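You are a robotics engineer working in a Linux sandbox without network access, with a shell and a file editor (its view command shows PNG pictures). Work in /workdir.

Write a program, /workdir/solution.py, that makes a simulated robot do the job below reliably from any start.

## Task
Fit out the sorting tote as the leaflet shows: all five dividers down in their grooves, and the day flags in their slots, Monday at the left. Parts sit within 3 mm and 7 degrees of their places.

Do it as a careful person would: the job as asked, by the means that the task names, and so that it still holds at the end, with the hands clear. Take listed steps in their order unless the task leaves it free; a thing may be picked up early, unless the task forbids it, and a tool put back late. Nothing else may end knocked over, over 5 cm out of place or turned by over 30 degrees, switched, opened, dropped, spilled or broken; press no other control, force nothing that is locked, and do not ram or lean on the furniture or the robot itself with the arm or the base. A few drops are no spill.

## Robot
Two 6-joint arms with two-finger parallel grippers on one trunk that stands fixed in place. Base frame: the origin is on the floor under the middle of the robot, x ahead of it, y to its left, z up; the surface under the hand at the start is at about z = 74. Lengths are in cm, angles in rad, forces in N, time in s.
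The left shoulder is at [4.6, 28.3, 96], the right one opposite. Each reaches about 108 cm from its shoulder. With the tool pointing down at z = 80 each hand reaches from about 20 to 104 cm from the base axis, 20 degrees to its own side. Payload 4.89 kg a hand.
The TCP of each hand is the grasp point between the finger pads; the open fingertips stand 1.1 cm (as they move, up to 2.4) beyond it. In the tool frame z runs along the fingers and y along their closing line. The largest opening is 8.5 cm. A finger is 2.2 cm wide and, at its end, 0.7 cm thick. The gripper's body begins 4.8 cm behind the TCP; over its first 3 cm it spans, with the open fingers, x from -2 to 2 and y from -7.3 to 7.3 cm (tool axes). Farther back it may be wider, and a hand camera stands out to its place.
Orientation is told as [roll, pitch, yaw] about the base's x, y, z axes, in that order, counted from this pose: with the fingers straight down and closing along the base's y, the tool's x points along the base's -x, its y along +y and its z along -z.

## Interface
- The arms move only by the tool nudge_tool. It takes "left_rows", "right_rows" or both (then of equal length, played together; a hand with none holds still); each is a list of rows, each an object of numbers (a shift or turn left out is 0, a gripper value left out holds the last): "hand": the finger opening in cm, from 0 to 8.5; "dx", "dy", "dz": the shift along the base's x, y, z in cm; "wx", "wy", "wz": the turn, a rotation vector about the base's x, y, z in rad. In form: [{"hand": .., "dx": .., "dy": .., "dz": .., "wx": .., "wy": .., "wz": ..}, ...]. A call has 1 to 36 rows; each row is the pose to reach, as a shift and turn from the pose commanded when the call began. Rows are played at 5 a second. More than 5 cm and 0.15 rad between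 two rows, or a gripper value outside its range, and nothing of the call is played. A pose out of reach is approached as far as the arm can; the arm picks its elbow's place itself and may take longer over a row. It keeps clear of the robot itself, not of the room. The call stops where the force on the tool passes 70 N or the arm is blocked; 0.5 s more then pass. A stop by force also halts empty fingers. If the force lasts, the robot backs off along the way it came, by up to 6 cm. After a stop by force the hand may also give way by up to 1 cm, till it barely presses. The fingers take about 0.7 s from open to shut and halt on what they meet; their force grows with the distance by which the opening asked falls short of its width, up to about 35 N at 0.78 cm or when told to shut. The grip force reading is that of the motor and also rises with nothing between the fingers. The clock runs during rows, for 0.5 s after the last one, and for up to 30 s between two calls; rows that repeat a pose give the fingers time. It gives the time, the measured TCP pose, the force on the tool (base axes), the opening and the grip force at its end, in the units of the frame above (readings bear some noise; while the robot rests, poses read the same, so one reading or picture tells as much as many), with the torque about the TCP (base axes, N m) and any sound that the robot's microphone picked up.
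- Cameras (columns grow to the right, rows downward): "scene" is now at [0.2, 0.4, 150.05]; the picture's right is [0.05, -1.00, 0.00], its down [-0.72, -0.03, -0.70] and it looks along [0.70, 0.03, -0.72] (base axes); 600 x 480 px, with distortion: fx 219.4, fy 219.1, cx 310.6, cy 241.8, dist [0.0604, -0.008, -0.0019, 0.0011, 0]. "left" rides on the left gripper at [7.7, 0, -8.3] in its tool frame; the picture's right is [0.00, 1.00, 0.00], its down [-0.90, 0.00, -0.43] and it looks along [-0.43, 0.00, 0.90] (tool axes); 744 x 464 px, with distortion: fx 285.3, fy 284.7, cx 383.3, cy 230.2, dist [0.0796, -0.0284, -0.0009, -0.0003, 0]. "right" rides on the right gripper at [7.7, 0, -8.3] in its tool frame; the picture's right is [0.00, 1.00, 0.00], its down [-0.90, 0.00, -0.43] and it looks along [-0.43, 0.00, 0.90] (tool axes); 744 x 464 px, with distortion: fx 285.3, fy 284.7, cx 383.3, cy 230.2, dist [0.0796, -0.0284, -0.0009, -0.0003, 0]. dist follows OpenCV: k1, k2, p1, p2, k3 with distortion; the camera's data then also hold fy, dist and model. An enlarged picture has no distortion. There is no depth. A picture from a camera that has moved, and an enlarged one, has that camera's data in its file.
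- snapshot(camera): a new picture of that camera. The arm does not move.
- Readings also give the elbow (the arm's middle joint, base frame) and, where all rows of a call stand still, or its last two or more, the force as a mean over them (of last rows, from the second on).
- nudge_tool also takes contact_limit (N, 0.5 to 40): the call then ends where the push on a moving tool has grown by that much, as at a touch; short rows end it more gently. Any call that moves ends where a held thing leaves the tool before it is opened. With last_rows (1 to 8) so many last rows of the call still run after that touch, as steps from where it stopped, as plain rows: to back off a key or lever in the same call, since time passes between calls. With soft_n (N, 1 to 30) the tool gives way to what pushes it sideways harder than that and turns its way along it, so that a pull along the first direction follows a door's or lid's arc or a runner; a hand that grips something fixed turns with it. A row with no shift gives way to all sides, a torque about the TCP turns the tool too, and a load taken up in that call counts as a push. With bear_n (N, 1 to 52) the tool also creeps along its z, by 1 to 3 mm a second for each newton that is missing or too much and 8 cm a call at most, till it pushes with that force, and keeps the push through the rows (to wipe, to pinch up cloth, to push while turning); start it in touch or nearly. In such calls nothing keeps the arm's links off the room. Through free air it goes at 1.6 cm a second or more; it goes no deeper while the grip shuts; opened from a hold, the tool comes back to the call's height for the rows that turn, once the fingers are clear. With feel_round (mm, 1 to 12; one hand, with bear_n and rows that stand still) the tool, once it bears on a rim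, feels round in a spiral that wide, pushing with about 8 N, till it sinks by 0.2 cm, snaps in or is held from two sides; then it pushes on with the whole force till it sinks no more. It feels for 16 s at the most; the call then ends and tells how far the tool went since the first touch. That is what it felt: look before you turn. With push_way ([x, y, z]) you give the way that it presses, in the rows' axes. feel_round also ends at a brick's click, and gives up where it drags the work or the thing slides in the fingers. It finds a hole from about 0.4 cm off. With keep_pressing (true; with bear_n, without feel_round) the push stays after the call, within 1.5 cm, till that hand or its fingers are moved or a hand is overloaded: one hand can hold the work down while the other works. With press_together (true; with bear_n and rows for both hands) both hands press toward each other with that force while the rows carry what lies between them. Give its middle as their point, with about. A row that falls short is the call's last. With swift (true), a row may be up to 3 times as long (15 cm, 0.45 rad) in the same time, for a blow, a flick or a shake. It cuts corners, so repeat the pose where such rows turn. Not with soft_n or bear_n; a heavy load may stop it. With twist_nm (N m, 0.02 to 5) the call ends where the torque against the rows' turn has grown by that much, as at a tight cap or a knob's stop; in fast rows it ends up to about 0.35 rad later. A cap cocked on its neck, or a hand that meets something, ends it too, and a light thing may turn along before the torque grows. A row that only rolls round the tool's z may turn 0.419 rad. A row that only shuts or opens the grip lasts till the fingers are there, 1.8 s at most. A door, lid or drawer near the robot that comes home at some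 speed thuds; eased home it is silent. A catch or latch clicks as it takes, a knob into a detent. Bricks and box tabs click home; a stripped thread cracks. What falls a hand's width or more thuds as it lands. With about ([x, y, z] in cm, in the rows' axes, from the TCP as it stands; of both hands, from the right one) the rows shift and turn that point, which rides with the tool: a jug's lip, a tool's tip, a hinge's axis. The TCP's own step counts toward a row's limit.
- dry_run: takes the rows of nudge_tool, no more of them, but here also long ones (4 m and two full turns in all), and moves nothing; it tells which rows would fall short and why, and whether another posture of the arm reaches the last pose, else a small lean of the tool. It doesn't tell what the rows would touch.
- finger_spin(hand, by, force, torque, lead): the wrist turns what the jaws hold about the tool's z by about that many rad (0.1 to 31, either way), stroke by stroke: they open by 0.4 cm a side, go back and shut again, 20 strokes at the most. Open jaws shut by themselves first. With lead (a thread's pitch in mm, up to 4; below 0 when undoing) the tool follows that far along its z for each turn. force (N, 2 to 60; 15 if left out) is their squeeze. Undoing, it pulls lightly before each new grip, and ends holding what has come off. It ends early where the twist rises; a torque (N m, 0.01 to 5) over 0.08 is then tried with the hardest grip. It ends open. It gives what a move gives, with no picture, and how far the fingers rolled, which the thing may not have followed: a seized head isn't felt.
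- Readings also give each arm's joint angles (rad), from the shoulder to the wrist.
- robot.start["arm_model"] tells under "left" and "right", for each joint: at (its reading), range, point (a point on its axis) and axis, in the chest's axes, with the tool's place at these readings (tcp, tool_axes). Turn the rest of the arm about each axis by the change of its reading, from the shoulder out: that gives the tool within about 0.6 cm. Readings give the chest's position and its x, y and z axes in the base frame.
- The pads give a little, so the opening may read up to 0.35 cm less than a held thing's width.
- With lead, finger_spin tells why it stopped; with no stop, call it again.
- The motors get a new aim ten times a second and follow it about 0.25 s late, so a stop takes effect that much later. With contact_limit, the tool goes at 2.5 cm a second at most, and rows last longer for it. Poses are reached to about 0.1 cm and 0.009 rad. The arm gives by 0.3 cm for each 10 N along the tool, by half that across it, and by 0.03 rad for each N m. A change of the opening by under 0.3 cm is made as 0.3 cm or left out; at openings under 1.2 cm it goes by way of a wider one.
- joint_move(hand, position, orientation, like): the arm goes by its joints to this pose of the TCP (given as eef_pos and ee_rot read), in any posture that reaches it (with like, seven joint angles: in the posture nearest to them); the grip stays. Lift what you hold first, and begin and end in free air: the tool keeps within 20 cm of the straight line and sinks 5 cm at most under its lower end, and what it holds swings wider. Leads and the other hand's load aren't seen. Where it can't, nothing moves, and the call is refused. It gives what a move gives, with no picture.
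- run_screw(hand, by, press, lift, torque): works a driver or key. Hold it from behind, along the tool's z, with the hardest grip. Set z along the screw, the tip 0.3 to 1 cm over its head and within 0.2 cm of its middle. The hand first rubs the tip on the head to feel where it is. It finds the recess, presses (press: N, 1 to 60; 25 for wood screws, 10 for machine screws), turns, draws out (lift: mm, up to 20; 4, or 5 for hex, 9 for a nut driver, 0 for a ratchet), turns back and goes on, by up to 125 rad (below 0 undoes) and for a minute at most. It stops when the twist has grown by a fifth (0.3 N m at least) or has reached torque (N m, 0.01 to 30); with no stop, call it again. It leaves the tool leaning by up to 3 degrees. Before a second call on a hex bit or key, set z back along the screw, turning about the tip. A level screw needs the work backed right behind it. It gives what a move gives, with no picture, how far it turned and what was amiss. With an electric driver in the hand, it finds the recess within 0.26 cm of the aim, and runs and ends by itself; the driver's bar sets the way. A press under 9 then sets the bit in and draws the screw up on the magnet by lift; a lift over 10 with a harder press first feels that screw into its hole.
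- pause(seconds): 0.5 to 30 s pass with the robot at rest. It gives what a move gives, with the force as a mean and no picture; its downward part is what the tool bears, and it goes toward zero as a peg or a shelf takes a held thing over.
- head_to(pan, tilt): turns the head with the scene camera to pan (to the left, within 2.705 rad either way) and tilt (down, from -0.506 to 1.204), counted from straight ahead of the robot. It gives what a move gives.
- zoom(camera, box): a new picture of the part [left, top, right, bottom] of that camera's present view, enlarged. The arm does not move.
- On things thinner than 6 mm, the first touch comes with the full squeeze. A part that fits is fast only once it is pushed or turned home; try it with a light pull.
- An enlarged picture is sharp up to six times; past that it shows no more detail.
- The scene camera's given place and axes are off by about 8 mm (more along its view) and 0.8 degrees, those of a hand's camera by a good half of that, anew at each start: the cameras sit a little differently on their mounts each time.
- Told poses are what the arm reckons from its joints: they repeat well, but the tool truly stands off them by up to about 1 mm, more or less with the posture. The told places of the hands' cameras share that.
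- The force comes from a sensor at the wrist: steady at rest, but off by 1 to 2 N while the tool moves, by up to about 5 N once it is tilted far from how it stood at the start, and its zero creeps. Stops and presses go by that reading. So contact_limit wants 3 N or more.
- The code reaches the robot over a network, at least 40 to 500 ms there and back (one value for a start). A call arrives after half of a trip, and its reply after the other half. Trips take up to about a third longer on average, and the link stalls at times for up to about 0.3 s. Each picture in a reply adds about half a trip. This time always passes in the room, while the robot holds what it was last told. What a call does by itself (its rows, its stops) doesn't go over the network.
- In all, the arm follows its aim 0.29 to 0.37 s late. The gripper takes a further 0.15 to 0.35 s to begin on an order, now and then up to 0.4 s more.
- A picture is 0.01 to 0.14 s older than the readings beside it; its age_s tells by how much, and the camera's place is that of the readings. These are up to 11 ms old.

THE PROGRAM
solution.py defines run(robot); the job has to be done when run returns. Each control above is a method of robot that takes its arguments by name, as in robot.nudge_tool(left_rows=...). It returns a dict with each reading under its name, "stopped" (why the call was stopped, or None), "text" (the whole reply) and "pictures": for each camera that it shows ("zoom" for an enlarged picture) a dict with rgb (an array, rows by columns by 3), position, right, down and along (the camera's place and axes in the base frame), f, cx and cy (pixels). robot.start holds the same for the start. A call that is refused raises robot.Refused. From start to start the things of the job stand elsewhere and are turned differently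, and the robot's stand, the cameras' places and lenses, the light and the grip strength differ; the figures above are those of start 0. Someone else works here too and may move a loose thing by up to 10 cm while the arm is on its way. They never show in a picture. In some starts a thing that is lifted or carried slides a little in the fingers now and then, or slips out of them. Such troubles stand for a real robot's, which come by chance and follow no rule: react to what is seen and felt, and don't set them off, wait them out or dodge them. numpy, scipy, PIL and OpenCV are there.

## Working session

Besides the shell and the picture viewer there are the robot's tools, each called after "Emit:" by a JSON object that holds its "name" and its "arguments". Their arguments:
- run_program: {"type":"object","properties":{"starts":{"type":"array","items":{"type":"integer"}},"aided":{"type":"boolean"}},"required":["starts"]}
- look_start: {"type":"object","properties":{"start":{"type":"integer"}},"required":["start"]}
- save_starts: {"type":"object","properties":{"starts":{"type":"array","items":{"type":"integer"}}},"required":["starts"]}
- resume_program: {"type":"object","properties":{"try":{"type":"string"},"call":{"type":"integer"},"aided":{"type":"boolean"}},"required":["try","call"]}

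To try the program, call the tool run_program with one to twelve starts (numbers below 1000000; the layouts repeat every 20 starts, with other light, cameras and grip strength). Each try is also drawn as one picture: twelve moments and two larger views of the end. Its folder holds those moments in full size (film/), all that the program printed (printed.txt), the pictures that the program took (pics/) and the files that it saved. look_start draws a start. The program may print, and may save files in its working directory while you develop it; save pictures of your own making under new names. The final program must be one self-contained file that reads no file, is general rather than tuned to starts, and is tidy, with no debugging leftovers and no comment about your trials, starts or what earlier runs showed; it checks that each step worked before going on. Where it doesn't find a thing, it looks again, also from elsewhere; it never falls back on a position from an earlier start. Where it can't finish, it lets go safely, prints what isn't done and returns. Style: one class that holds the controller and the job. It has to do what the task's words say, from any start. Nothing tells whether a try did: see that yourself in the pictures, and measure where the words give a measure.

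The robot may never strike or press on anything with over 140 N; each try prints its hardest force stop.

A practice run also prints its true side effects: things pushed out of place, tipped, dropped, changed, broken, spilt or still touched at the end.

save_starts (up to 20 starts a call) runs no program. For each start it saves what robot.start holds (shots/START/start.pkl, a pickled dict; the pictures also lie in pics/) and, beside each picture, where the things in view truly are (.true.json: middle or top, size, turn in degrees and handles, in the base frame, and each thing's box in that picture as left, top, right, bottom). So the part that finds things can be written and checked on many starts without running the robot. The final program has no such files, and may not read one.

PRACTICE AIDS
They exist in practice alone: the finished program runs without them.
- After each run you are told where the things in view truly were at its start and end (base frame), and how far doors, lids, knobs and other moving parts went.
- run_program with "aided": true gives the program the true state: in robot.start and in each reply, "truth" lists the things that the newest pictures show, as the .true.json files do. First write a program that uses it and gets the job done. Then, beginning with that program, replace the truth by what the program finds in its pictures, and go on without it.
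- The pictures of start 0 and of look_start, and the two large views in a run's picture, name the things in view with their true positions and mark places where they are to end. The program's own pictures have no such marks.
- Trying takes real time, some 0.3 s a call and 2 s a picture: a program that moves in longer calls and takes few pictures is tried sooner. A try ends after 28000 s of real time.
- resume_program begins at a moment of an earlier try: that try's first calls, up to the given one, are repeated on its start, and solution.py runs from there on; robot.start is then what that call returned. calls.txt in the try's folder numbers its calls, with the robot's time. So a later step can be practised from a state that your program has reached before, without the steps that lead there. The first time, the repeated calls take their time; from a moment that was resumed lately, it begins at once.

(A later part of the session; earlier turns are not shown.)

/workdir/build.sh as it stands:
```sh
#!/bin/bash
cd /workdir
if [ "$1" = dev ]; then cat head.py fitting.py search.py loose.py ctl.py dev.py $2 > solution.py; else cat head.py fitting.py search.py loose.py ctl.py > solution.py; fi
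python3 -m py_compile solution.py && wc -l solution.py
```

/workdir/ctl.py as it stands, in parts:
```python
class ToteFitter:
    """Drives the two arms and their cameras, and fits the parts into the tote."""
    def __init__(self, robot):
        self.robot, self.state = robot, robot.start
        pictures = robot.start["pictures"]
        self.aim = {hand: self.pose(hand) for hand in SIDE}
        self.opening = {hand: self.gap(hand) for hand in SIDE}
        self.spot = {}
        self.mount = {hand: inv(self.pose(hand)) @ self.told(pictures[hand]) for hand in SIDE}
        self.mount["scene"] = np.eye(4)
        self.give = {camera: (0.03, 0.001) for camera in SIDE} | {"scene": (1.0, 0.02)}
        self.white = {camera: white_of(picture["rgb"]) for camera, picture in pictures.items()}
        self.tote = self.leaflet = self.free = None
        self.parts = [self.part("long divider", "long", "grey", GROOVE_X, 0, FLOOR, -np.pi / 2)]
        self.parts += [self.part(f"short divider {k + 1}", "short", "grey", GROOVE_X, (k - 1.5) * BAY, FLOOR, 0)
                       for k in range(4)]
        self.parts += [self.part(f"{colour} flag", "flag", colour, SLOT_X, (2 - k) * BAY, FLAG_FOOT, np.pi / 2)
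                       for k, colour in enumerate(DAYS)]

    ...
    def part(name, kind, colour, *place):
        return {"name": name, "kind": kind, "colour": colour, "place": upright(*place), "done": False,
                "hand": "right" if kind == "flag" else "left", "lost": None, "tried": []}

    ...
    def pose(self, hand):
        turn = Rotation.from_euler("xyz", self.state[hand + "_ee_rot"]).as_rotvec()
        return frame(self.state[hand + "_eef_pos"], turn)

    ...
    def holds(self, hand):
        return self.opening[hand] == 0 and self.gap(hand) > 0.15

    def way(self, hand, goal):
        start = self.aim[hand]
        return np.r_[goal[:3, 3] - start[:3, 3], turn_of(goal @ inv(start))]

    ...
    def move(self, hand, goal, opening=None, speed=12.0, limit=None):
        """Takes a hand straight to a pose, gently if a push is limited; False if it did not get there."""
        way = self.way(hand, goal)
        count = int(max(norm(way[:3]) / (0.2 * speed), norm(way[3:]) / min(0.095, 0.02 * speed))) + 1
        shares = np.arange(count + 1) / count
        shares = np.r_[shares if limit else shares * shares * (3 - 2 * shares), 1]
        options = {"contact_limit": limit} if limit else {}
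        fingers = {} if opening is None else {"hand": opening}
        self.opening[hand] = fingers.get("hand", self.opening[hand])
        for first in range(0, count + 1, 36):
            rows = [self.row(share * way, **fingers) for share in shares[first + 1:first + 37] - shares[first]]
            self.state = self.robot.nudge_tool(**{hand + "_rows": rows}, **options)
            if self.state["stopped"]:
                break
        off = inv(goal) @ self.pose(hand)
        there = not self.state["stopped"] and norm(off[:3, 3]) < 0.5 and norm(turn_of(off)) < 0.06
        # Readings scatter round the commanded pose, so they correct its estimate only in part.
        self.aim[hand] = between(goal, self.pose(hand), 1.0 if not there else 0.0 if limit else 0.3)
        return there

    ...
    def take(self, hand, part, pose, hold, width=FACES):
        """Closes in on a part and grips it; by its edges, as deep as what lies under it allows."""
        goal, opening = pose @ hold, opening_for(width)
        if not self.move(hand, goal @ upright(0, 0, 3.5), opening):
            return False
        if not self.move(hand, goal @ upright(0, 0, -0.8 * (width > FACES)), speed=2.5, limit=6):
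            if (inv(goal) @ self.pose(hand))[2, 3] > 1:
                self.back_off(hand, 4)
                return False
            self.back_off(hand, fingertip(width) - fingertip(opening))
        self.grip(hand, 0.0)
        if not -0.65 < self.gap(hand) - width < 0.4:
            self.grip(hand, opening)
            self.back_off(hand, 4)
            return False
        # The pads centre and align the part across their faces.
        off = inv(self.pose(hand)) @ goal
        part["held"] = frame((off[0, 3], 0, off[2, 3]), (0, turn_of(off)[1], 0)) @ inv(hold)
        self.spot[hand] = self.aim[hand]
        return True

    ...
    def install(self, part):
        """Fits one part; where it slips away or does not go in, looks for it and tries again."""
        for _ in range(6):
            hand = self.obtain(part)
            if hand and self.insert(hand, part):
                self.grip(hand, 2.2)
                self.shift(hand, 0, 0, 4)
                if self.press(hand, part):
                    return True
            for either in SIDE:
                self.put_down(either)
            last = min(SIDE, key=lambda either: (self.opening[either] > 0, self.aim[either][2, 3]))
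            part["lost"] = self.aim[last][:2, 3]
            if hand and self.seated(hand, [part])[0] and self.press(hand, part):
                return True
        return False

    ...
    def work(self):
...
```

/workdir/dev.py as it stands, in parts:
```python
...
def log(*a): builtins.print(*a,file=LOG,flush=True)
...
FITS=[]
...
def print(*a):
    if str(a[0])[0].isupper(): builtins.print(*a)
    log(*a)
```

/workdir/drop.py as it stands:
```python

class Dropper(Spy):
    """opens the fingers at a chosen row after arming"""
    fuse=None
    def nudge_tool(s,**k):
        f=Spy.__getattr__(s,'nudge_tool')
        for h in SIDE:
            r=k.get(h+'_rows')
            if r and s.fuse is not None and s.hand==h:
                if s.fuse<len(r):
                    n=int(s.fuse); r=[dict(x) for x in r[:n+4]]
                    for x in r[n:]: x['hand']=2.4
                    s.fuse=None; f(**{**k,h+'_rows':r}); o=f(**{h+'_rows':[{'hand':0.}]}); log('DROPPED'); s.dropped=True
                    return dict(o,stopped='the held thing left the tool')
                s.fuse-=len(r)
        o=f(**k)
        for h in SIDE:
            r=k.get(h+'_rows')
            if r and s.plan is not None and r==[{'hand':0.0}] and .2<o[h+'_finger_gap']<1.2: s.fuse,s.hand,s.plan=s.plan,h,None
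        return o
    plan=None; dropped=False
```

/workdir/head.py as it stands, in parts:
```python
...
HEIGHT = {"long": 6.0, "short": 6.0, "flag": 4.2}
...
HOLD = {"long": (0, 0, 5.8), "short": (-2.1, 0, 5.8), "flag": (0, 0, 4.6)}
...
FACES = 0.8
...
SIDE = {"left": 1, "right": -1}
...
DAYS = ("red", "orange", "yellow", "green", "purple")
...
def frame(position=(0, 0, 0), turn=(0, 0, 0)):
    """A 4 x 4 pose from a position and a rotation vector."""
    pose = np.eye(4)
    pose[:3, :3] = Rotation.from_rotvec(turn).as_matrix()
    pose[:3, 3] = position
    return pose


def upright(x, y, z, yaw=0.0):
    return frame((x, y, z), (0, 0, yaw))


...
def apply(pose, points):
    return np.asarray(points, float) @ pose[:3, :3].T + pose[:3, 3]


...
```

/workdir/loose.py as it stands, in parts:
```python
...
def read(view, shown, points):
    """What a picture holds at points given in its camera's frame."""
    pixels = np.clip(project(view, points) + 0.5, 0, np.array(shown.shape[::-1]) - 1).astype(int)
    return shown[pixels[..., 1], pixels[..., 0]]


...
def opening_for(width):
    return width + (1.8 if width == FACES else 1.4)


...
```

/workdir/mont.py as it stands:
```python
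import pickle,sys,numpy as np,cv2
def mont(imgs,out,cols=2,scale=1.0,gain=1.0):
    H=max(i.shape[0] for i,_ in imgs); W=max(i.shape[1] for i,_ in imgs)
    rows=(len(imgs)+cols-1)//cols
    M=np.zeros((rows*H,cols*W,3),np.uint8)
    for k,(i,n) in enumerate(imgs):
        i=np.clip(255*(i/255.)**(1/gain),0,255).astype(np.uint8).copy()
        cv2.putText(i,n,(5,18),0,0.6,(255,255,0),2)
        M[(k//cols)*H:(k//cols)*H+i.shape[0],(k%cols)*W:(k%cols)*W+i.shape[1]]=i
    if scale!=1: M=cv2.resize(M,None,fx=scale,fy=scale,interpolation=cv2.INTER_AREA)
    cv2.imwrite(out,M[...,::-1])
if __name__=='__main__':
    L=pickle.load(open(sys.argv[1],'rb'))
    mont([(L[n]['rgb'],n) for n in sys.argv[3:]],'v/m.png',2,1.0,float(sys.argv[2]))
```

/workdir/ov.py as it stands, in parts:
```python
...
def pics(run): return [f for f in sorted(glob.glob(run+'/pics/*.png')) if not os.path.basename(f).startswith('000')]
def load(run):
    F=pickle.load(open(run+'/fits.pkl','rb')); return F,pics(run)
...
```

```bash
cd /workdir && grep -H -A1 "left the tool" runs/0*/log.txt | sed 's/ F\[.*gap/ gap/' | cut -c1-200
```

```text
runs/010_start14/log.txt:  #50 t126.0 l n13 d(0.00,0.00,5.70)  cl -> [61.54, -12.03, 85.52] [0.0, 0.007, -1.599] gap0.0 STOP  the held thing left the tool; the comma 
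runs/010_start14/log.txt-  #51 t127.7 l n3 d(-0.05,-0.19,0.92)  cl6 -> [61.51, -12.22, 86.45] [0.0, 0.017, -1.599] gap0.0  
--
runs/010_start16/log.txt:  #120 t260.0 l n9 d(0.00,0.00,9.00)  cl -> [71.99, 26.64, 89.19] [-0.002, -0.002, 0.148] gap0.0 STOP  the held thing left the tool; the comma 
runs/010_start16/log.txt-> fetch short divider 3 = False held [2.04 0.00 -5.79 | 0.000 0.002 0.000]
--
runs/010_start3/log.txt:  #118 t216.9 l n9 d(0.00,0.00,9.00)  cl -> [67.68, 21.53, 89.56] [-0.002, 0.003, -0.047] gap0.0 STOP  the held thing left the tool; the comma 
runs/010_start3/log.txt-    TRUE short divider [69.5, 21.4, 77.8] yaw -3.0 tilt 0 [74.8, 80.8] 
--
runs/010_start9/log.txt:  #38 t83.1 l n9 d(0.00,0.00,9.00)  cl -> [67.86, 44.63, 87.48] [-0.002, 0.0, -0.072] gap0.0 STOP  the held thing left the tool; the comma 
runs/010_start9/log.txt-> fetch long divider = False held [0.02 0.00 -5.85 | 0.000 -0.001 0.000]
--
runs/012_start12/log.txt:  #134 t275.6 l n8 d(0.00,-0.00,8.12)  cl -> [64.93, 43.75, 88.75] [-0.002, -0.004, -0.07] gap0.0 STOP  the held thing left the tool; the comma 
runs/012_start12/log.txt-   rel [-39.45 12.07 8.50 | -0.002 -0.002 1.395] want [-39.44 12.04 8.50 | -0.001 0.001 1.393]
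--
runs/012_start16/log.txt:  #131 t281.2 l n12 d(-17.24,0.00,-0.00)  cl -> [57.25, 38.83, 88.67] [-0.002, -0.004, 0.15] gap0.0 STOP  the held thing left the tool; the comma 
runs/012_start16/log.txt-    TRUE long divider [61.9, 42.9, 74.2] yaw 5.0 tilt 90 [74.0, 74.4] was [72.2, 38.8, 85.9] 9.0
--
runs/012_start16/log.txt:  #172 t363.1 l n8 d(-0.00,0.00,7.96)  cl -> [71.38, 30.62, 88.5] [0.002, 0.005, 0.155] gap0.0 STOP  the held thing left the tool; the comma 
runs/012_start16/log.txt-    TRUE short divider [73.1, 30.9, 77.8] yaw 9.0 tilt 0 [74.8, 80.8] 
--
runs/012_start16/log.txt:  #213 t442.0 l n8 d(-0.00,0.00,7.96)  cl -> [70.98, 30.6, 88.25] [0.001, 0.005, 0.152] gap0.0 STOP  the held thing left the tool; the comma 
runs/012_start16/log.txt-   rel [5.24 21.20 8.02 | 0.001 0.007 0.330] want [5.30 21.21 8.30 | -0.001 0.002 0.331]
--
runs/012_start6/log.txt:  #160 t323.6 l n8 d(0.00,0.00,7.95)  cl -> [70.97, 15.44, 87.81] [-0.017, 0.0, -0.007] gap0.0 STOP  the held thing left the tool; the comma 
runs/012_start6/log.txt-   rel [1.43 36.25 7.63 | -0.017 -0.002 0.145] want [1.44 36.28 8.30 | -0.018 -0.002 0.147]
--
runs/012_start7/log.txt:  #291 t529.5 l n8 d(0.00,-0.00,7.93)  cl -> [73.04, 22.99, 87.94] [-0.003, 0.004, -0.007] gap0.0 STOP  the held thing left the tool; the comma 
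runs/012_start7/log.txt-   rel [0.07 30.17 7.78 | -0.003 0.000 0.279] want [0.11 30.19 8.30 | -0.001 -0.003 0.282]
```

```bash
cd /workdir && python3 - <<'EOF'
s=open('ctl.py').read()
s=s.replace('''        self.spot = {}
''','''        # Where each hand can set its load down, and where a part was last in or at a hand.
        self.spot, self.trail = {}, None
''')
s=s.replace('''        way = self.way(hand, goal)
        count''','''        way, laden = self.way(hand, goal), self.holds(hand)
        count''')
s=s.replace('''        off = inv(goal) @ self.pose(hand)
        there''','''        if laden:
            self.trail = self.pose(hand)[:2, 3]
        off = inv(goal) @ self.pose(hand)
        there''')
s=s.replace('''        goal, opening = pose @ hold, opening_for(width)
''','''        goal, opening = pose @ hold, opening_for(width)
        self.trail = goal[:2, 3]
''')
s=s.replace('''            last = min(SIDE, key=lambda either: (self.opening[either] > 0, self.aim[either][2, 3]))
            part["lost"] = self.aim[last][:2, 3]
''','''            part["lost"] = self.trail
''')
open('ctl.py','w').write(s)
EOF
cat drop.py > exp6.py; cat >> exp6.py <<'EOF'

EV=[]
def ev(x): EV.append(x); log('EV',x)
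def _w(name,fun):
    g=getattr(ToteFitter,name)
    def f(s,*a,**k):
        r=g(s,*a,**k); fun(s,r,*a); return r
    setattr(ToteFitter,name,f)
def _stray(s,r,p,*a):
    if not r: return ev('nostray')
    c=apply(r[0],(0,0,HEIGHT[p['kind']]/2)); T=[t for t in s.robot.truth if t['name'].startswith(p['colour']+' day' if p['kind']=='flag' else p['kind']+' div')]
    t=min(T,key=lambda t:norm(c-t['centre'])); ev(f"stray(e{norm(c-t['centre']):.1f},t{np.degrees(np.arccos(r[0][2,2])):.0f}/{t['tilt']},z{t['centre'][2]})")
_w('find_stray',_stray)
_w('take',lambda s,r,h,p,pose,hold,w=FACES: ev(f"take{h[0]}{'' if np.allclose(hold,frame(HOLD[p['kind']])) else w}{'' if r else '-FAIL'}"))
_w('hand_over',lambda s,r,*a: ev('over' if r else 'over-FAIL'))
_w('recover',lambda s,r,*a: r or ev('recover-FAIL'))
_w('insert',lambda s,r,*a: r or ev('insert-FAIL'))
_w('press',lambda s,r,*a: r or ev('press-FAIL'))
_install=ToteFitter.install
def install(s,p):
    R=s.robot; i=[q is p for q in s.parts].index(True); EV.clear()
    if i in R.drops: R.plan=R.drops.pop(i); ev(f'drop{R.plan}')
    r=_install(s,p); R.plan=R.fuse=None
    if len(EV)>1 or not r: builtins.print(p['name'][:2]+p['name'][-1],*EV,r)
    return r
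ToteFitter.install=install
def run(robot):
    R=Dropper(robot); rng=np.random.default_rng(SEED+int(1000*robot.start['left_eef_pos'][0]+robot.start['right_eef_pos'][2]*77))
    R.drops={int(i):int(rng.integers(9,22)) for i in [rng.choice([0,1,2]),rng.choice([3,4]),*rng.choice([5,6,7,8,9],2,replace=False)]}
    t0=time.time()
    try: ToteFitter(R).work()
    finally: pickle.dump(FITS,open('fits.pkl','wb')); builtins.print('real',round(time.time()-t0),'cpu',round(time.process_time()))
SEED=1
EOF
./build.sh dev exp6.py
```

```text
1156 solution.py
```

Emit:
{"name": "run_program", "arguments": {"starts": [1,16,18], "aided": true}}

```text
start 1: the program ran to its end; ended at 982 s after 512 calls; force stops 0; side effects: none; picture: runs/014_start1/film.png
truly, at the start (base frame, cm): sorting tote middle [64.9, 5.1, 76.5], turned -95.0 degrees; long divider middle [77.6, 44.0, 77.8], turned 1.0 degrees; short divider middle [77.7, 40.0, 77.8], turned 1.0 degrees; short divider middle [77.7, 36.0, 77.8], turned 1.0 degrees; short divider middle [77.8, 32.0, 77.8], turned 1.0 degrees; short divider middle [77.8, 28.0, 77.8], turned 1.0 degrees; red day flag middle [61.8, -19.9, 77.0], turned -91.0 degrees; orange day flag middle [53.8, -22.8, 77.0], turned -91.0 degrees; yellow day flag middle [61.7, -26.1, 77.0], turned -91.0 degrees; green day flag middle [53.6, -29.0, 77.0], turned -91.0 degrees; purple day flag middle [53.9, -16.6, 77.0], turned -91.0 degrees; flag stand middle [57.8, -22.9, 75.1], turned -91.0 degrees; divider stand middle [77.7, 36.0, 75.2], turned -89.0 degrees; return label middle [55.9, -49.5, 81.5], turned -90.0 degrees; label feeder middle [59.9, -49.5, 77.7], turned -90.0 degrees; leaflet middle [85.0, 3.4, 88.2], turned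 -91.0 degrees
truly, at the end (base frame, cm): sorting tote middle [64.1, 5.3, 76.5], turned -96.0 degrees; long divider middle [63.3, 5.4, 77.4], turned -96.0 degrees; short divider middle [62.4, -3.8, 77.4], turned -5.0 degrees; short divider middle [64.2, 14.7, 77.4], turned -6.0 degrees; short divider middle [63.6, 8.5, 77.4], turned 174.0 degrees; short divider middle [63.0, 2.3, 77.4], turned -5.0 degrees; red day flag middle [72.4, 17.0, 79.7], turned -95.0 degrees; orange day flag middle [71.9, 10.8, 79.7], turned -96.0 degrees; yellow day flag middle [58.5, -26.9, 75.2], turned -51.0 degrees; green day flag middle [53.6, -29.0, 77.0], turned -91.0 degrees; purple day flag middle [53.9, -16.6, 77.0], turned -91.0 degrees; return label middle [55.9, -49.5, 81.5], turned -90.0 degrees; label feeder middle [59.9, -49.5, 77.7], turned -90.0 degrees; charger box middle [43.3, -49.5, 75.0], turned -94.0 degrees; folded orange t-shirt middle [43.4, 62.7, 77.0], turned -89.0 degrees; earphone box middle [33.3, -49.5, 74.9], turned -87.0 degrees
truly, parts that move: brown mailer left inner wall turns from 90 (shut) to 0 (open) degrees: 0 at the start, 0 to 0 on the way, 0 at the end
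sh1 drop11 takel nostray takel True
sh3 drop18 takel stray(e0.0,t90/90,z74.2) takel6.0 taker over True
yeg drop10 taker stray(e0.2,t90/90,z75.2) taker3.8-FAIL recover-FAIL stray(e0.2,t90/90,z75.2) taker3.8-FAIL recover-FAIL stray(e0.2,t90/90,z75.2) taker3.8-FAIL recover-FAIL stray(e0.2,t90/90,z75.2) taker3.8-FAIL recover-FAIL stray(e0.2,t90/90,z75.2) taker3.8-FAIL recover-FAIL False
Not done: yellow flag, green flag, purple flag
real 1113 cpu 70

start 16: the program ran to its end; ended at 1087 s after 502 calls; force stops 0; side effects: none; picture: runs/014_start16/film.png
truly, at the start (base frame, cm): sorting tote middle [63.7, 1.7, 76.5], turned -100.0 degrees; long divider middle [72.2, 38.8, 77.8], turned 9.0 degrees; short divider middle [72.9, 34.9, 77.8], turned 9.0 degrees; short divider middle [73.5, 30.9, 77.8], turned 9.0 degrees; short divider middle [74.1, 27.0, 77.8], turned 9.0 degrees; short divider middle [74.7, 23.0, 77.8], turned 9.0 degrees; red day flag middle [71.5, -24.0, 77.0], turned -70.0 degrees; orange day flag middle [65.0, -29.6, 77.0], turned -70.0 degrees; yellow day flag middle [73.6, -29.8, 77.0], turned -70.0 degrees; green day flag middle [67.1, -35.4, 77.0], turned -70.0 degrees; purple day flag middle [62.9, -23.7, 77.0], turned -70.0 degrees; flag stand middle [68.8, -28.2, 75.1], turned -70.0 degrees; divider stand middle [73.5, 30.9, 75.2], turned -81.0 degrees; return label middle [55.9, -54.5, 81.5], turned -90.0 degrees; label feeder middle [59.9, -54.5, 77.7], turned -90.0 degrees; leaflet middle [86.1, -5.2, 88.2], turned -90.0 degrees
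truly, at the end (base frame, cm): sorting tote middle [62.5, 0.9, 76.5], turned -101.0 degrees; long divider middle [61.8, 1.0, 77.4], turned -101.0 degrees; short divider middle [61.2, -2.0, 77.4], turned -10.0 degrees; short divider middle [62.3, 4.1, 77.4], turned 169.0 degrees; short divider middle [60.0, -8.1, 77.4], turned 169.0 degrees; short divider middle [63.5, 10.1, 77.4], turned -11.0 degrees; red day flag middle [60.7, -18.6, 74.4], turned -125.0 degrees; orange day flag middle [65.0, -29.6, 77.0], turned -70.0 degrees; yellow day flag middle [73.6, -29.8, 77.0], turned -70.0 degrees; green day flag middle [67.1, -35.4, 77.0], turned -70.0 degrees; purple day flag middle [62.9, -23.7, 77.0], turned -70.0 degrees; return label middle [55.9, -54.5, 81.5], turned -90.0 degrees; folded orange t-shirt middle [43.4, 57.7, 77.0], turned -89.0 degrees; label feeder middle [59.9, -54.5, 77.7], turned -90.0 degrees; charger box middle [43.3, -54.5, 75.0], turned -94.0 degrees; folded orange t-shirt middle [43.9, 58.2, 75.0], turned -91.0 degrees
truly, parts that move: brown mailer left inner wall turns from 90 (shut) to 0 (open) degrees: 0 at the start, 0 to 0 on the way, 0 at the end
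sh1 drop21 takel stray(e0.0,t54/54,z77.6) takel6.0-FAIL recover-FAIL stray(e0.0,t60/60,z77.0) takel6.0 taker over True
sh3 drop12 stray(e0.1,t7/6,z77.8) takel0.8 recover-FAIL stray(e0.1,t6/6,z77.8) takel0.8 taker over True
reg drop20 taker stray(e0.1,t90/90,z74.4) recover-FAIL stray(e0.1,t90/90,z74.4) recover-FAIL stray(e0.1,t90/90,z74.4) recover-FAIL stray(e0.1,t90/90,z74.4) recover-FAIL stray(e0.2,t90/90,z74.4) recover-FAIL False
Not done: red flag, orange flag, yellow flag, green flag, purple flag
real 1252 cpu 109

start 18: the program ran to its end; ended at 914 s after 511 calls; force stops 0; side effects: none; picture: runs/014_start18/film.png
truly, at the start (base frame, cm): sorting tote middle [65.3, -4.2, 76.5], turned -95.0 degrees; long divider middle [69.3, 34.0, 77.8], turned 0.0 degrees; short divider middle [69.3, 30.0, 77.8], turned 0.0 degrees; short divider middle [69.3, 26.0, 77.8], turned 0.0 degrees; short divider middle [69.3, 22.0, 77.8], turned 0.0 degrees; short divider middle [69.3, 18.0, 77.8], turned 0.0 degrees; red day flag middle [69.0, -29.3, 77.0], turned -95.0 degrees; orange day flag middle [60.8, -31.7, 77.0], turned -95.0 degrees; yellow day flag middle [68.5, -35.4, 77.0], turned -95.0 degrees; green day flag middle [60.3, -37.8, 77.0], turned -95.0 degrees; purple day flag middle [61.3, -25.5, 77.0], turned -95.0 degrees; divider stand middle [69.3, 26.0, 75.2], turned -90.0 degrees; flag stand middle [64.8, -32.0, 75.1], turned -95.0 degrees; return label middle [55.9, -59.5, 81.5], turned -90.0 degrees; label feeder middle [59.9, -59.5, 77.7], turned -90.0 degrees; leaflet middle [86.3, -9.3, 88.2], turned -89.0 degrees
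truly, at the end (base frame, cm): sorting tote middle [64.5, -3.9, 76.5], turned -95.0 degrees; long divider middle [63.7, -3.8, 77.4], turned -95.0 degrees; short divider middle [64.5, 5.4, 77.4], turned -5.0 degrees; short divider middle [64.0, -0.7, 77.4], turned -5.0 degrees; short divider middle [63.4, -6.9, 77.4], turned -5.0 degrees; short divider middle [62.9, -13.1, 77.4], turned -5.0 degrees; red day flag middle [72.8, 7.8, 79.7], turned -95.0 degrees; orange day flag middle [72.3, 1.7, 79.7], turned -95.0 degrees; yellow day flag middle [71.7, -4.5, 79.7], turned -95.0 degrees; green day flag middle [71.2, -10.7, 79.7], turned -95.0 degrees; purple day flag middle [58.3, -21.7, 74.4], turned 178.0 degrees; return label middle [55.9, -59.5, 81.5], turned -90.0 degrees; folded orange t-shirt middle [43.4, 52.7, 77.0], turned -89.0 degrees; folded orange t-shirt middle [43.9, 53.2, 75.0], turned -91.0 degrees; label feeder middle [59.9, -59.5, 77.7], turned -90.0 degrees; charger box middle [43.3, -59.5, 75.0], turned -94.0 degrees
sh1 drop9 takel nostray takel True
sh4 drop11 takel nostray takel True
grg drop12 taker stray(e0.1,t90/90,z75.2) taker3.8 takel over True
pug drop10 taker stray(e0.1,t90/90,z74.4) recover-FAIL stray(e0.1,t90/90,z74.4) recover-FAIL stray(e0.2,t90/90,z74.4) recover-FAIL stray(e0.1,t90/90,z74.4) recover-FAIL stray(e0.2,t90/90,z74.4) recover-FAIL False
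Not done: purple flag
real 1016 cpu 70
```

```bash
cd /workdir && cat > t_last.py <<'EOF'
from ov import *
ims=[]
for r in sys.argv[1:]:
    r,_,k=r.partition(':'); P=pics('runs/'+r); k=int(k or 0)
    for i in (-3,-1): ims.append((cv2.imread(P[k+i])[...,::-1].copy(),r))
mont(ims,'v/m.jpg',2,.6,1.2)
EOF
python3 t_last.py 014_start1 014_start16 014_start18; grep -n "reach\|^> choices\|^> take\|^> meeting" runs/014_start1/log.txt | tail -22 | cut -c1-110; grep "^> choices" runs/014_start1[68]/log.txt | cut -c1-70
```

```text
794:> take yellow flag = False held [0.01 0.00 -4.57 | 0.000 0.002 0.000]
862:> choices yellow flag = list8 held [0.01 0.00 -4.57 | 0.000 0.002 0.000]
863:   reach right [58.07 -27.33 76.99 | 0.000 -0.000 0.679] True
864:   reach right [54.90 -2.06 112.07 | -0.001 0.785 -1.572] True
865:   reach left [54.90 7.63 104.92 | 0.785 -0.001 -3.142] False
866:   reach left [54.90 7.63 104.92 | -0.785 0.001 0.000] True
867:> meeting  = [54.90 5.01 105.00 | -0.001 0.785 -1.572] 
878:> take yellow flag = False held [0.01 0.00 -4.57 | 0.000 0.002 0.000]
948:> choices yellow flag = list8 held [0.01 0.00 -4.57 | 0.000 0.002 0.000]
949:   reach right [58.07 -27.32 77.01 | -0.000 0.000 -2.461] True
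950:   reach right [54.90 -2.06 112.07 | 0.001 -0.785 1.570] True
951:   reach left [54.90 7.63 104.92 | 0.785 -0.001 -3.142] False
952:   reach left [54.90 7.63 104.92 | -0.785 0.001 0.000] True
953:> meeting  = [54.90 5.01 105.00 | 0.001 -0.785 1.570] 
964:> take yellow flag = False held [0.01 0.00 -4.57 | 0.000 0.002 0.000]
1029:> choices yellow flag = list8 held [0.01 0.00 -4.57 | 0.000 0.002 0.000]
1030:   reach right [58.07 -27.33 76.99 | 0.000 -0.000 0.678] True
1031:   reach right [54.90 -2.06 112.07 | -0.001 0.785 -1.572] True
1032:   reach left [54.90 7.63 104.92 | 0.785 -0.001 -3.142] False
1033:   reach left [54.90 7.63 104.92 | -0.785 0.001 0.000] True
1034:> meeting  = [54.90 5.01 105.00 | -0.001 0.785 -1.572] 
1045:> take yellow flag = False held [0.01 0.00 -4.57 | 0.000 0.002 0.000]
runs/014_start16/log.txt:> choices short divider 1 = list10 held [2.11
runs/014_start16/log.txt:> choices short divider 1 = list4 held [2.11 
runs/014_start16/log.txt:> choices short divider 3 = list80 
runs/014_start16/log.txt:> choices short divider 3 = list32 held [3.00
runs/014_start16/log.txt:> choices red flag = list0 held [-0.04 0.00 -
runs/014_start16/log.txt:> choices red flag = list0 held [-0.04 0.00 -
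runs/014_start16/log.txt:> choices red flag = list0 held [-0.04 0.00 -
runs/014_start16/log.txt:> choices red flag = list0 held [-0.04 0.00 -
runs/014_start16/log.txt:> choices red flag = list0 held [-0.04 0.00 -
runs/014_start18/log.txt:> choices green flag = list8 held [0.02 0.00 
runs/014_start18/log.txt:> choices purple flag = list0 held [0.00 0.00
runs/014_start18/log.txt:> choices purple flag = list0 held [0.00 0.00
runs/014_start18/log.txt:> choices purple flag = list0 held [0.00 0.00
runs/014_start18/log.txt:> choices purple flag = list0 held [0.00 0.00
runs/014_start18/log.txt:> choices purple flag = list0 held [0.00 0.00
```

View /workdir/v/m.jpg

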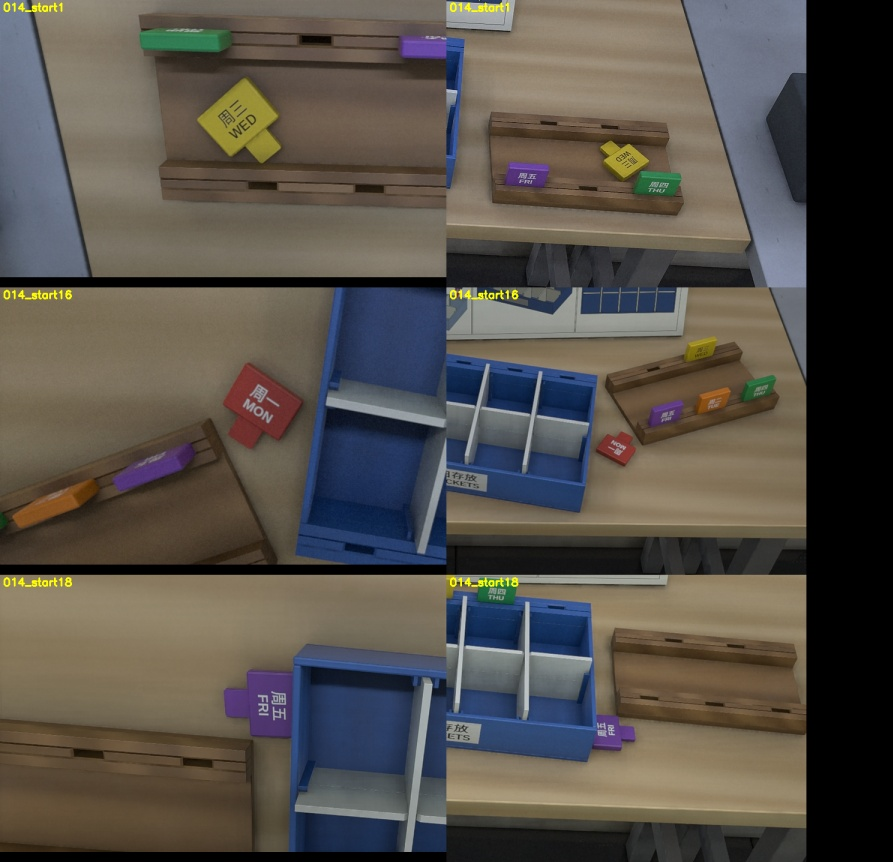

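```bash
cd /workdir && python3 - <<'EOF'
import json,glob,numpy as np
from ov import *
for st in range(20):
    T={}
    for f in glob.glob(f'shots/{st}/pics/*.true.json'):
        d=json.load(open(f)); d=d if isinstance(d,list) else d.get('things',d)
        for t in d: T.setdefault(t['name'],{})[tuple(t.get('centre',()))]=t
    line=f"{st} "
    for nm,parts in(('flag stand',[c+' day flag' for c in DAYS]),('divider stand',['long divider','short divider'])):
        if nm not in T: line+=' none'; continue
        s=list(T[nm].values())[0]; S=upright(*s['centre'],np.radians(s['yaw']))
        if st==0: print(s)
        line+=' | '+' '.join('%.0f,%.0f'%tuple(apply(inv(S),c)[:2]) for p in parts for c in sorted(T.get(p,[]),key=lambda c:-c[1]))
    if st<3 or st>16: print(line)
F,P=load('runs/014_start18')
ims=[(cv2.imread(P[f['views'][0]['id']])[...,::-1].copy(),'') for f in F if f['after'][0]['kind']=='short' and len(f['views'])==1][-1:]
ims+=[(cv2.imread(P[f['views'][-1]['id']])[...,::-1].copy(),'') for f in F if f['after'][0]['kind']=='short' and len(f['views'])==2][-1:]
mont(ims,'v/m.jpg',2,.8,1.2)
EOF
```

```text
{'name': 'flag stand', 'centre': [66.2, -32.1, 75.1], 'size': [18.0, 10.0, 2.3], 'yaw': -93.0, 'tilt': 0, 'foot_top_z': [74.0, 76.3], 'box': [-10, 234, 1, 258]}
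{'name': 'divider stand', 'centre': [72.4, 29.5, 75.2], 'size': [19.0, 12.0, 2.4], 'yaw': -101.0, 'tilt': 0, 'foot_top_z': [74.0, 76.4], 'box': [347, 201, 503, 312]}
0  | -3,4 0,-4 3,4 6,-4 -6,-4 | -8,-0 -4,-0 0,0 4,-0 8,-0
1  | -3,4 -0,-4 3,4 6,-4 -6,-4 | -8,0 -4,0 -0,0 4,0 8,-0
2  | -3,4 -0,-4 3,4 6,-4 -6,-4 | -8,0 -4,-0 0,0 4,0 8,0
17  | -3,4 0,-4 3,4 6,-4 -6,-4 | -8,0 -4,0 -0,0 4,0 8,-0
18  | -3,4 0,-4 3,4 6,-4 -6,-4 | -8,0 -4,0 0,0 4,0 8,0
19  | -3,4 -0,-4 3,4 6,-4 -6,-4 | -8,-0 -4,-0 0,0 4,0 8,-0
```

View /workdir/v/m.jpg

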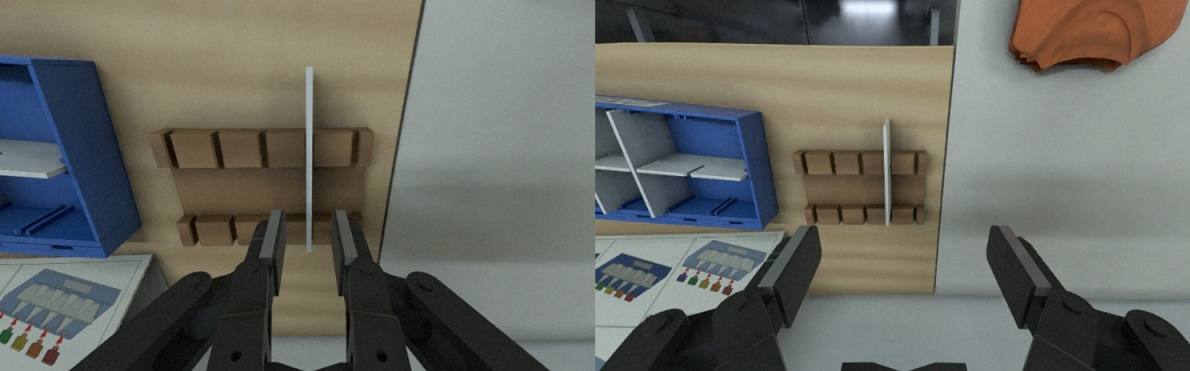

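```bash
cd /workdir && L=runs/014_start16/log.txt; n=$(grep -n "EV takel6.0-FAIL" $L | cut -d: -f1); sed -n "$((n-7)),$((n-2))p" $L | cut -c1-210; echo; n=$(grep -n "EV takel0.8" $L | head -1| cut -d: -f1); sed -n "$((n-16)),$((n+6))p" $L | grep -v "^  #.*n[0-9][0-9]* d.* cl ->" | cut -c1-230; echo; grep "TRUE sorting" runs/014_start18/log.txt runs/014_start16/log.txt -B1 | cut -c1-150 | sed 's/runs.014_start//' | head -24
```

```text
  #109 t248.3 l n3 d(0.05,2.56,3.08)  cl -> [70.59, 22.33, 83.89] [-0.651, -0.244, -0.326] F[2.3, 1.1, 0.5] T[-0.07, 0.23, -0.2] gap7.44  
    TRUE short divider [80.3, 28.5, 77.8] yaw -27.0 tilt 1 [74.8, 80.8] 
    TRUE short divider [78.4, 25.2, 77.8] yaw -27.0 tilt 6 [74.8, 80.8] 
    TRUE short divider [63.2, 20.4, 77.0] yaw -25.0 tilt 60 [74.0, 80.0] 
    TRUE short divider [74.4, 18.3, 77.8] yaw -27.0 tilt 6 [74.8, 80.8] 
    TRUE divider stand [77.9, 25.2, 75.2] yaw -117.0 tilt 0 [74.0, 76.4] was [78.0, 24.8, 75.2] -115.0

> meeting  = None 
   reach left [68.47 21.75 80.69 | -0.131 -0.518 -0.407] True
   reach left [53.73 4.28 114.66 | 0.000 -0.262 -1.571] True
   reach right [53.73 -7.00 102.47 | 0.000 -0.262 1.571] True
> meeting  = [53.73 1.69 105.00 | 0.000 -0.262 -1.571] 
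> travel  = True 
  #271 t590.4 l n8 d(1.39,-1.11,-3.01)  cl6 -> [68.49, 21.74, 80.71] [-0.128, -0.513, -0.412] F[0.8, 0.1, 0.1] T[-0.02, 0.17, -0.03] gap2.55  
> take short divider 3 = True held [3.00 0.00 -8.67 | 0.000 -0.523 3.142]
EV takel0.8
  #273 t596.4 l n16 d(0.00,0.00,7.00) 2.4 cl15 -> [68.48, 21.76, 87.63] [-0.136, -0.517, -0.407] F[1.3, 0.4, -0.2] T[-0.06, 0.19, -0.11] gap2.41  
    TRUE short divider [73.9, 18.3, 77.8] yaw -27.0 tilt 1 [74.8, 80.8] 
DROPPED
> recover short divider 3 = None held [3.00 0.00 -8.67 | 0.000 -0.523 3.142]
EV recover-FAIL

18/log.txt-  #102 t197.6 l n17 d(0.31,-0.03,-0.42)  cl10 -> [61.26, -12.94, 84.15] [-0.002, -0.002, -0.091] F[0.6, -0.6, 0.0] T[0.1, -0.
18/log.txt:    TRUE sorting tote [65.1, -4.0, 76.5] yaw -95.0 tilt 0 [74.0, 79.0] was [65.3, -4.2, 76.5] -95.0
--
18/log.txt-  #162 t307.7 l n17 d(0.31,-0.03,-0.43)  cl10 -> [62.01, -0.52, 84.16] [-0.002, -0.007, -0.099] F[0.9, 0.2, 0.0] T[0.01, -0.0
18/log.txt:    TRUE sorting tote [64.7, -3.9, 76.5] yaw -95.0 tilt 0 [74.0, 79.0] was [65.1, -4.0, 76.5] -95.0
--
16/log.txt-  #107 t243.9 l n1 d(0.00,0.00,0.00) 0.0 cl -> [70.67, 19.9, 81.29] [-0.641, -0.243, -0.324] F[2.6, 1.2, 12.2] T[0.42, 0.21, 
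16/log.txt:    TRUE sorting tote [63.4, 0.8, 76.5] yaw -101.0 tilt 0 [74.0, 79.0] was [63.7, 1.7, 76.5] -100.0
--
16/log.txt-  #212 t467.0 l n4 d(-0.25,0.05,-0.00)  cl10 -> [59.09, -1.66, 84.55] [0.0, -0.098, -0.197] F[2.4, 0.6, 1.1] T[-0.07, 0.0, 0.
16/log.txt:    TRUE sorting tote [63.1, 0.7, 76.5] yaw -101.0 tilt 0 [74.0, 79.0] was [63.4, 0.8, 76.5] -101.0
--
16/log.txt-  #340 t744.7 r n17 d(0.31,-0.06,-0.41)  cl10 -> [60.31, 4.5, 84.12] [0.002, -0.018, -0.199] F[2.0, 0.6, -0.2] T[-0.1, 0.07, 
16/log.txt:    TRUE sorting tote [62.7, 0.8, 76.5] yaw -101.0 tilt 0 [74.0, 79.0] was [63.1, 0.7, 76.5] -101.0
```

```bash
cd /workdir && L=runs/014_start16/log.txt; n=$(grep -n "^> choices short divider 1" $L | head -1 | cut -d: -f1); sed -n "$((n-2)),$((n+30))p" $L | grep -v "^  #.*n[0-9][0-9]* d.* cl ->\|reach\|TRUE short" | cut -c1-200; grep -m3 -B3 -A8 "DROPPED" $L | grep "TRUE\|DROP" | head -12 | cut -c1-130;  python3 - <<'EOF'
from ov import *
F,P=load('runs/014_start16')
k=[i for i,f in enumerate(F) if len(f['views'])==5 and f['after'][0]['kind']=='short']
ids=sorted({F[i]['views'][-1]['id'] for i in k}); print(ids)
mont([(cv2.imread(P[i])[...,::-1].copy(),str(i)) for i in (ids[1],ids[3])],'v/m.jpg',2,.8,1.2)
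EOF
```

```text
> find_stray short divider 1 = [66.21 22.30 75.83 | 0.914 -0.243 -0.329] held [2.11 0.00 -5.76 | 0.000 0.001 0.000]
EV stray(e0.0,t54/54,z77.6)
> choices short divider 1 = list10 held [2.11 0.00 -5.76 | 0.000 0.001 0.000]
> meeting  = [53.73 1.69 105.00 | -0.785 -0.001 0.000] 
> travel  = True 
  #105 t240.5 l n10 d(-0.06,-2.73,-3.30)  cl6 -> [70.55, 19.57, 80.59] [-0.656, -0.245, -0.325] F[2.4, 0.8, -0.2] T[-0.11, 0.26, -0.21] gap7.44 STOP  the force on the tool changed by as muc 
    TRUE long divider [62.9, 1.7, 77.4] yaw -100.0 tilt 0 [74.4, 80.4] was [63.0, 2.0, 77.4] -100.0
    TRUE divider stand [74.1, 28.9, 75.2] yaw -83.0 tilt 0 [74.0, 76.4] was [73.5, 30.9, 75.2] -81.0
    TRUE sorting tote [63.4, 0.8, 76.5] yaw -101.0 tilt 0 [74.0, 79.0] was [63.7, 1.7, 76.5] -100.0
    TRUE long divider [62.6, 0.9, 77.4] yaw -101.0 tilt 0 [74.4, 80.4] was [62.9, 1.7, 77.4] -100.0
    TRUE divider stand [77.6, 23.9, 75.3] yaw -112.0 tilt 1 [74.0, 76.6] was [74.1, 28.9, 75.2] -83.0
    TRUE short divider [65.0, 20.2, 77.6] yaw -19.0 tilt 54 [74.0, 81.2] 
    TRUE short divider [74.6, 23.3, 77.8] yaw 9.0 tilt 6 [74.8, 80.8] 
DROPPED
    TRUE short divider [73.9, 18.3, 77.8] yaw -27.0 tilt 1 [74.8, 80.8] 
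DROPPED
    TRUE red day flag [60.7, -18.5, 74.7] yaw -125.0 tilt 93 [74.1, 75.2] was [66.6, -16.3, 84.3] -101.0
    TRUE red day flag [60.7, -18.6, 74.4] yaw -125.0 tilt 90 [74.0, 74.8] was [60.7, -18.5, 74.7] -125.0
DROPPED
[27, 32, 38, 43, 68, 73, 79, 84]
```

View /workdir/v/m.jpg

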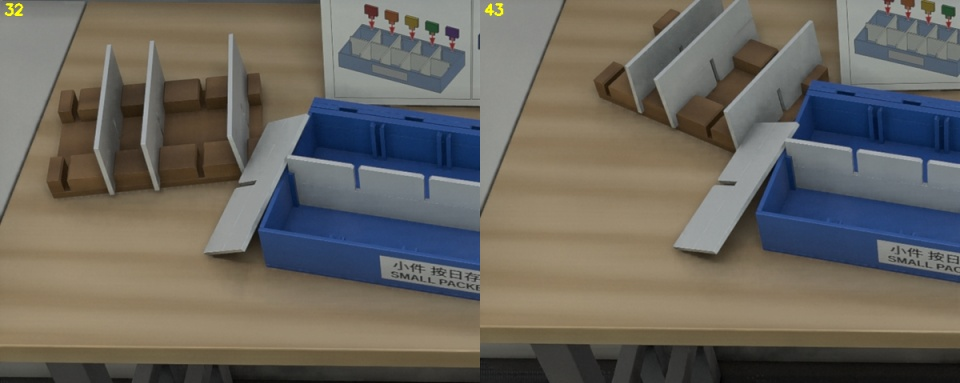

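```bash
cd /workdir && L=runs/014_start16/log.txt; n=$(grep -n "^> standing" $L | sed -n 3p | cut -d: -f1); grep -n "^> standing" $L | head -5 | cut -c1-60;  sed -n "$((n-6)),$((n))p" $L | sed 's/ sp .*//' | cut -c1-200;  n=$(grep -n "^> standing" $L | sed -n 2p | cut -d: -f1); sed -n "$((n-6)),$((n+1))p" $L | sed 's/ sp .*//' | cut -c1-200; n=$(grep -n "^> choices short divider 1" $L | head -1 | cut -d: -f1);  sed -n "$((n)),$((n+30))p" $L | grep "#10[4-8]" | cut -c1-160
```

```text
45:> standing  = list0 
62:> standing  = list1 
128:> standing  = list4 
177:> standing  = list2 
264:> standing  = list1 
  #59 t145.9 l n20 d(-3.35,25.87,9.25) 8.5 cl -> [59.7, 27.58, 99.04] [0.0, -0.002, 0.002] F[-0.1, 0.1, 0.1] T[0.0, 0.01, 0.02] gap8.51  
  #61 t148.6 l n6 d(0.00,10.01,-0.01) 8.5 cl -> [59.7, 37.62, 98.99] [0.0, -0.002, 0.002] F[0.2, -0.3, 0.5] T[0.04, 0.05, 0.02] gap8.51  
 fit36 [19, 20] short grey [74.10 26.90 74.78 | -0.002 0.001 0.149] d[-0.01 -0.04 -0.02 | -0.002 0.001 -0.007] seen 386 share 0.83 span 1.0
 fit37 [19, 20] short grey [72.88 34.83 74.80 | -0.001 0.001 0.149] d[0.11 0.02 -0.00 | -0.001 0.001 -0.006] seen 432 share 0.83 span 1.0
 fit38 [19, 20] short grey [73.51 30.88 74.77 | 0.001 0.000 0.151] d[-0.08 -0.05 -0.03 | 0.001 0.000 -0.005] seen 444 share 0.92 span 1.0
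 fit39 [19, 20] short grey [74.68 22.93 74.79 | -0.003 0.001 0.148] d[0.03 -0.01 -0.01 | -0.003 0.001 -0.008] seen 261 share 0.67 span 0.9
> standing  = list4 
 fit28 [13, 14] long grey [70.81 30.49 74.80 | -0.003 0.001 0.150] d[-1.50 -0.15 -0.00 | -0.003 0.001 0.012] seen 337 share 0.36 span 0.6
 fit29 [13, 14] long grey [76.93 31.41 74.80 | -0.003 0.000 0.150] d[-1.50 -0.07 -0.00 | -0.003 0.000 0.012] seen 336 share 0.45 span 0.6
 fit30 [13, 14] long grey [82.82 32.30 74.80 | -0.003 0.000 0.150] d[-1.73 -0.00 -0.00 | -0.003 0.000 0.012] seen 310 share 0.49 span 0.5
 fit31 [13, 14] long grey [63.88 25.40 74.79 | -0.001 0.001 0.150] d[0.92 -0.24 -0.01 | -0.001 0.001 0.012] seen 282 share 0.27 span 0.4
 fit32 [13, 14] long grey [70.00 26.32 74.79 | -0.001 0.001 0.150] d[0.92 -0.16 -0.01 | -0.001 0.001 0.012] seen 294 share 0.29 span 0.5
 fit33 [13, 14] long grey [76.12 27.25 74.79 | -0.001 0.000 0.150] d[0.92 -0.08 -0.01 | -0.001 0.000 0.012] seen 294 share 0.34 span 0.5
> standing  = list1 
> search long divider = [72.27 38.82 74.81 | 0.001 0.001 0.149] 
  #104 t238.1 l n3 d(-0.08,-2.88,-3.46) 7.4 cl -> [70.56, 21.14, 82.51] [-0.66, -0.243, -0.327] F[2.1, 1.3, 1.4] T[0.0, 0.24, -0.17] gap7.44  
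  #105 t240.5 l n10 d(-0.06,-2.73,-3.30)  cl6 -> [70.55, 19.57, 80.59] [-0.656, -0.245, -0.325] F[2.4, 0.8, -0.2] T[-0.11, 0.26, -0.21] gap7.44 STOP  the force 
  #106 t241.9 l n2 d(0.00,0.18,0.21)  cl -> [70.54, 19.78, 80.78] [-0.656, -0.245, -0.325] F[1.7, 0.4, 0.8] T[0.01, 0.17, -0.17] gap7.44  
  #107 t243.9 l n1 d(0.00,0.00,0.00) 0.0 cl -> [70.67, 19.9, 81.29] [-0.641, -0.243, -0.324] F[2.6, 1.2, 12.2] T[0.42, 0.21, 0.05] gap1.11  
  #108 t246.8 l n1 d(0.00,0.00,0.00) 7.4 cl -> [70.67, 19.87, 81.37] [-0.618, -0.234, -0.326] F[1.3, 0.2, 0.8] T[-0.01, 0.16, -0.13] gap7.44  
```

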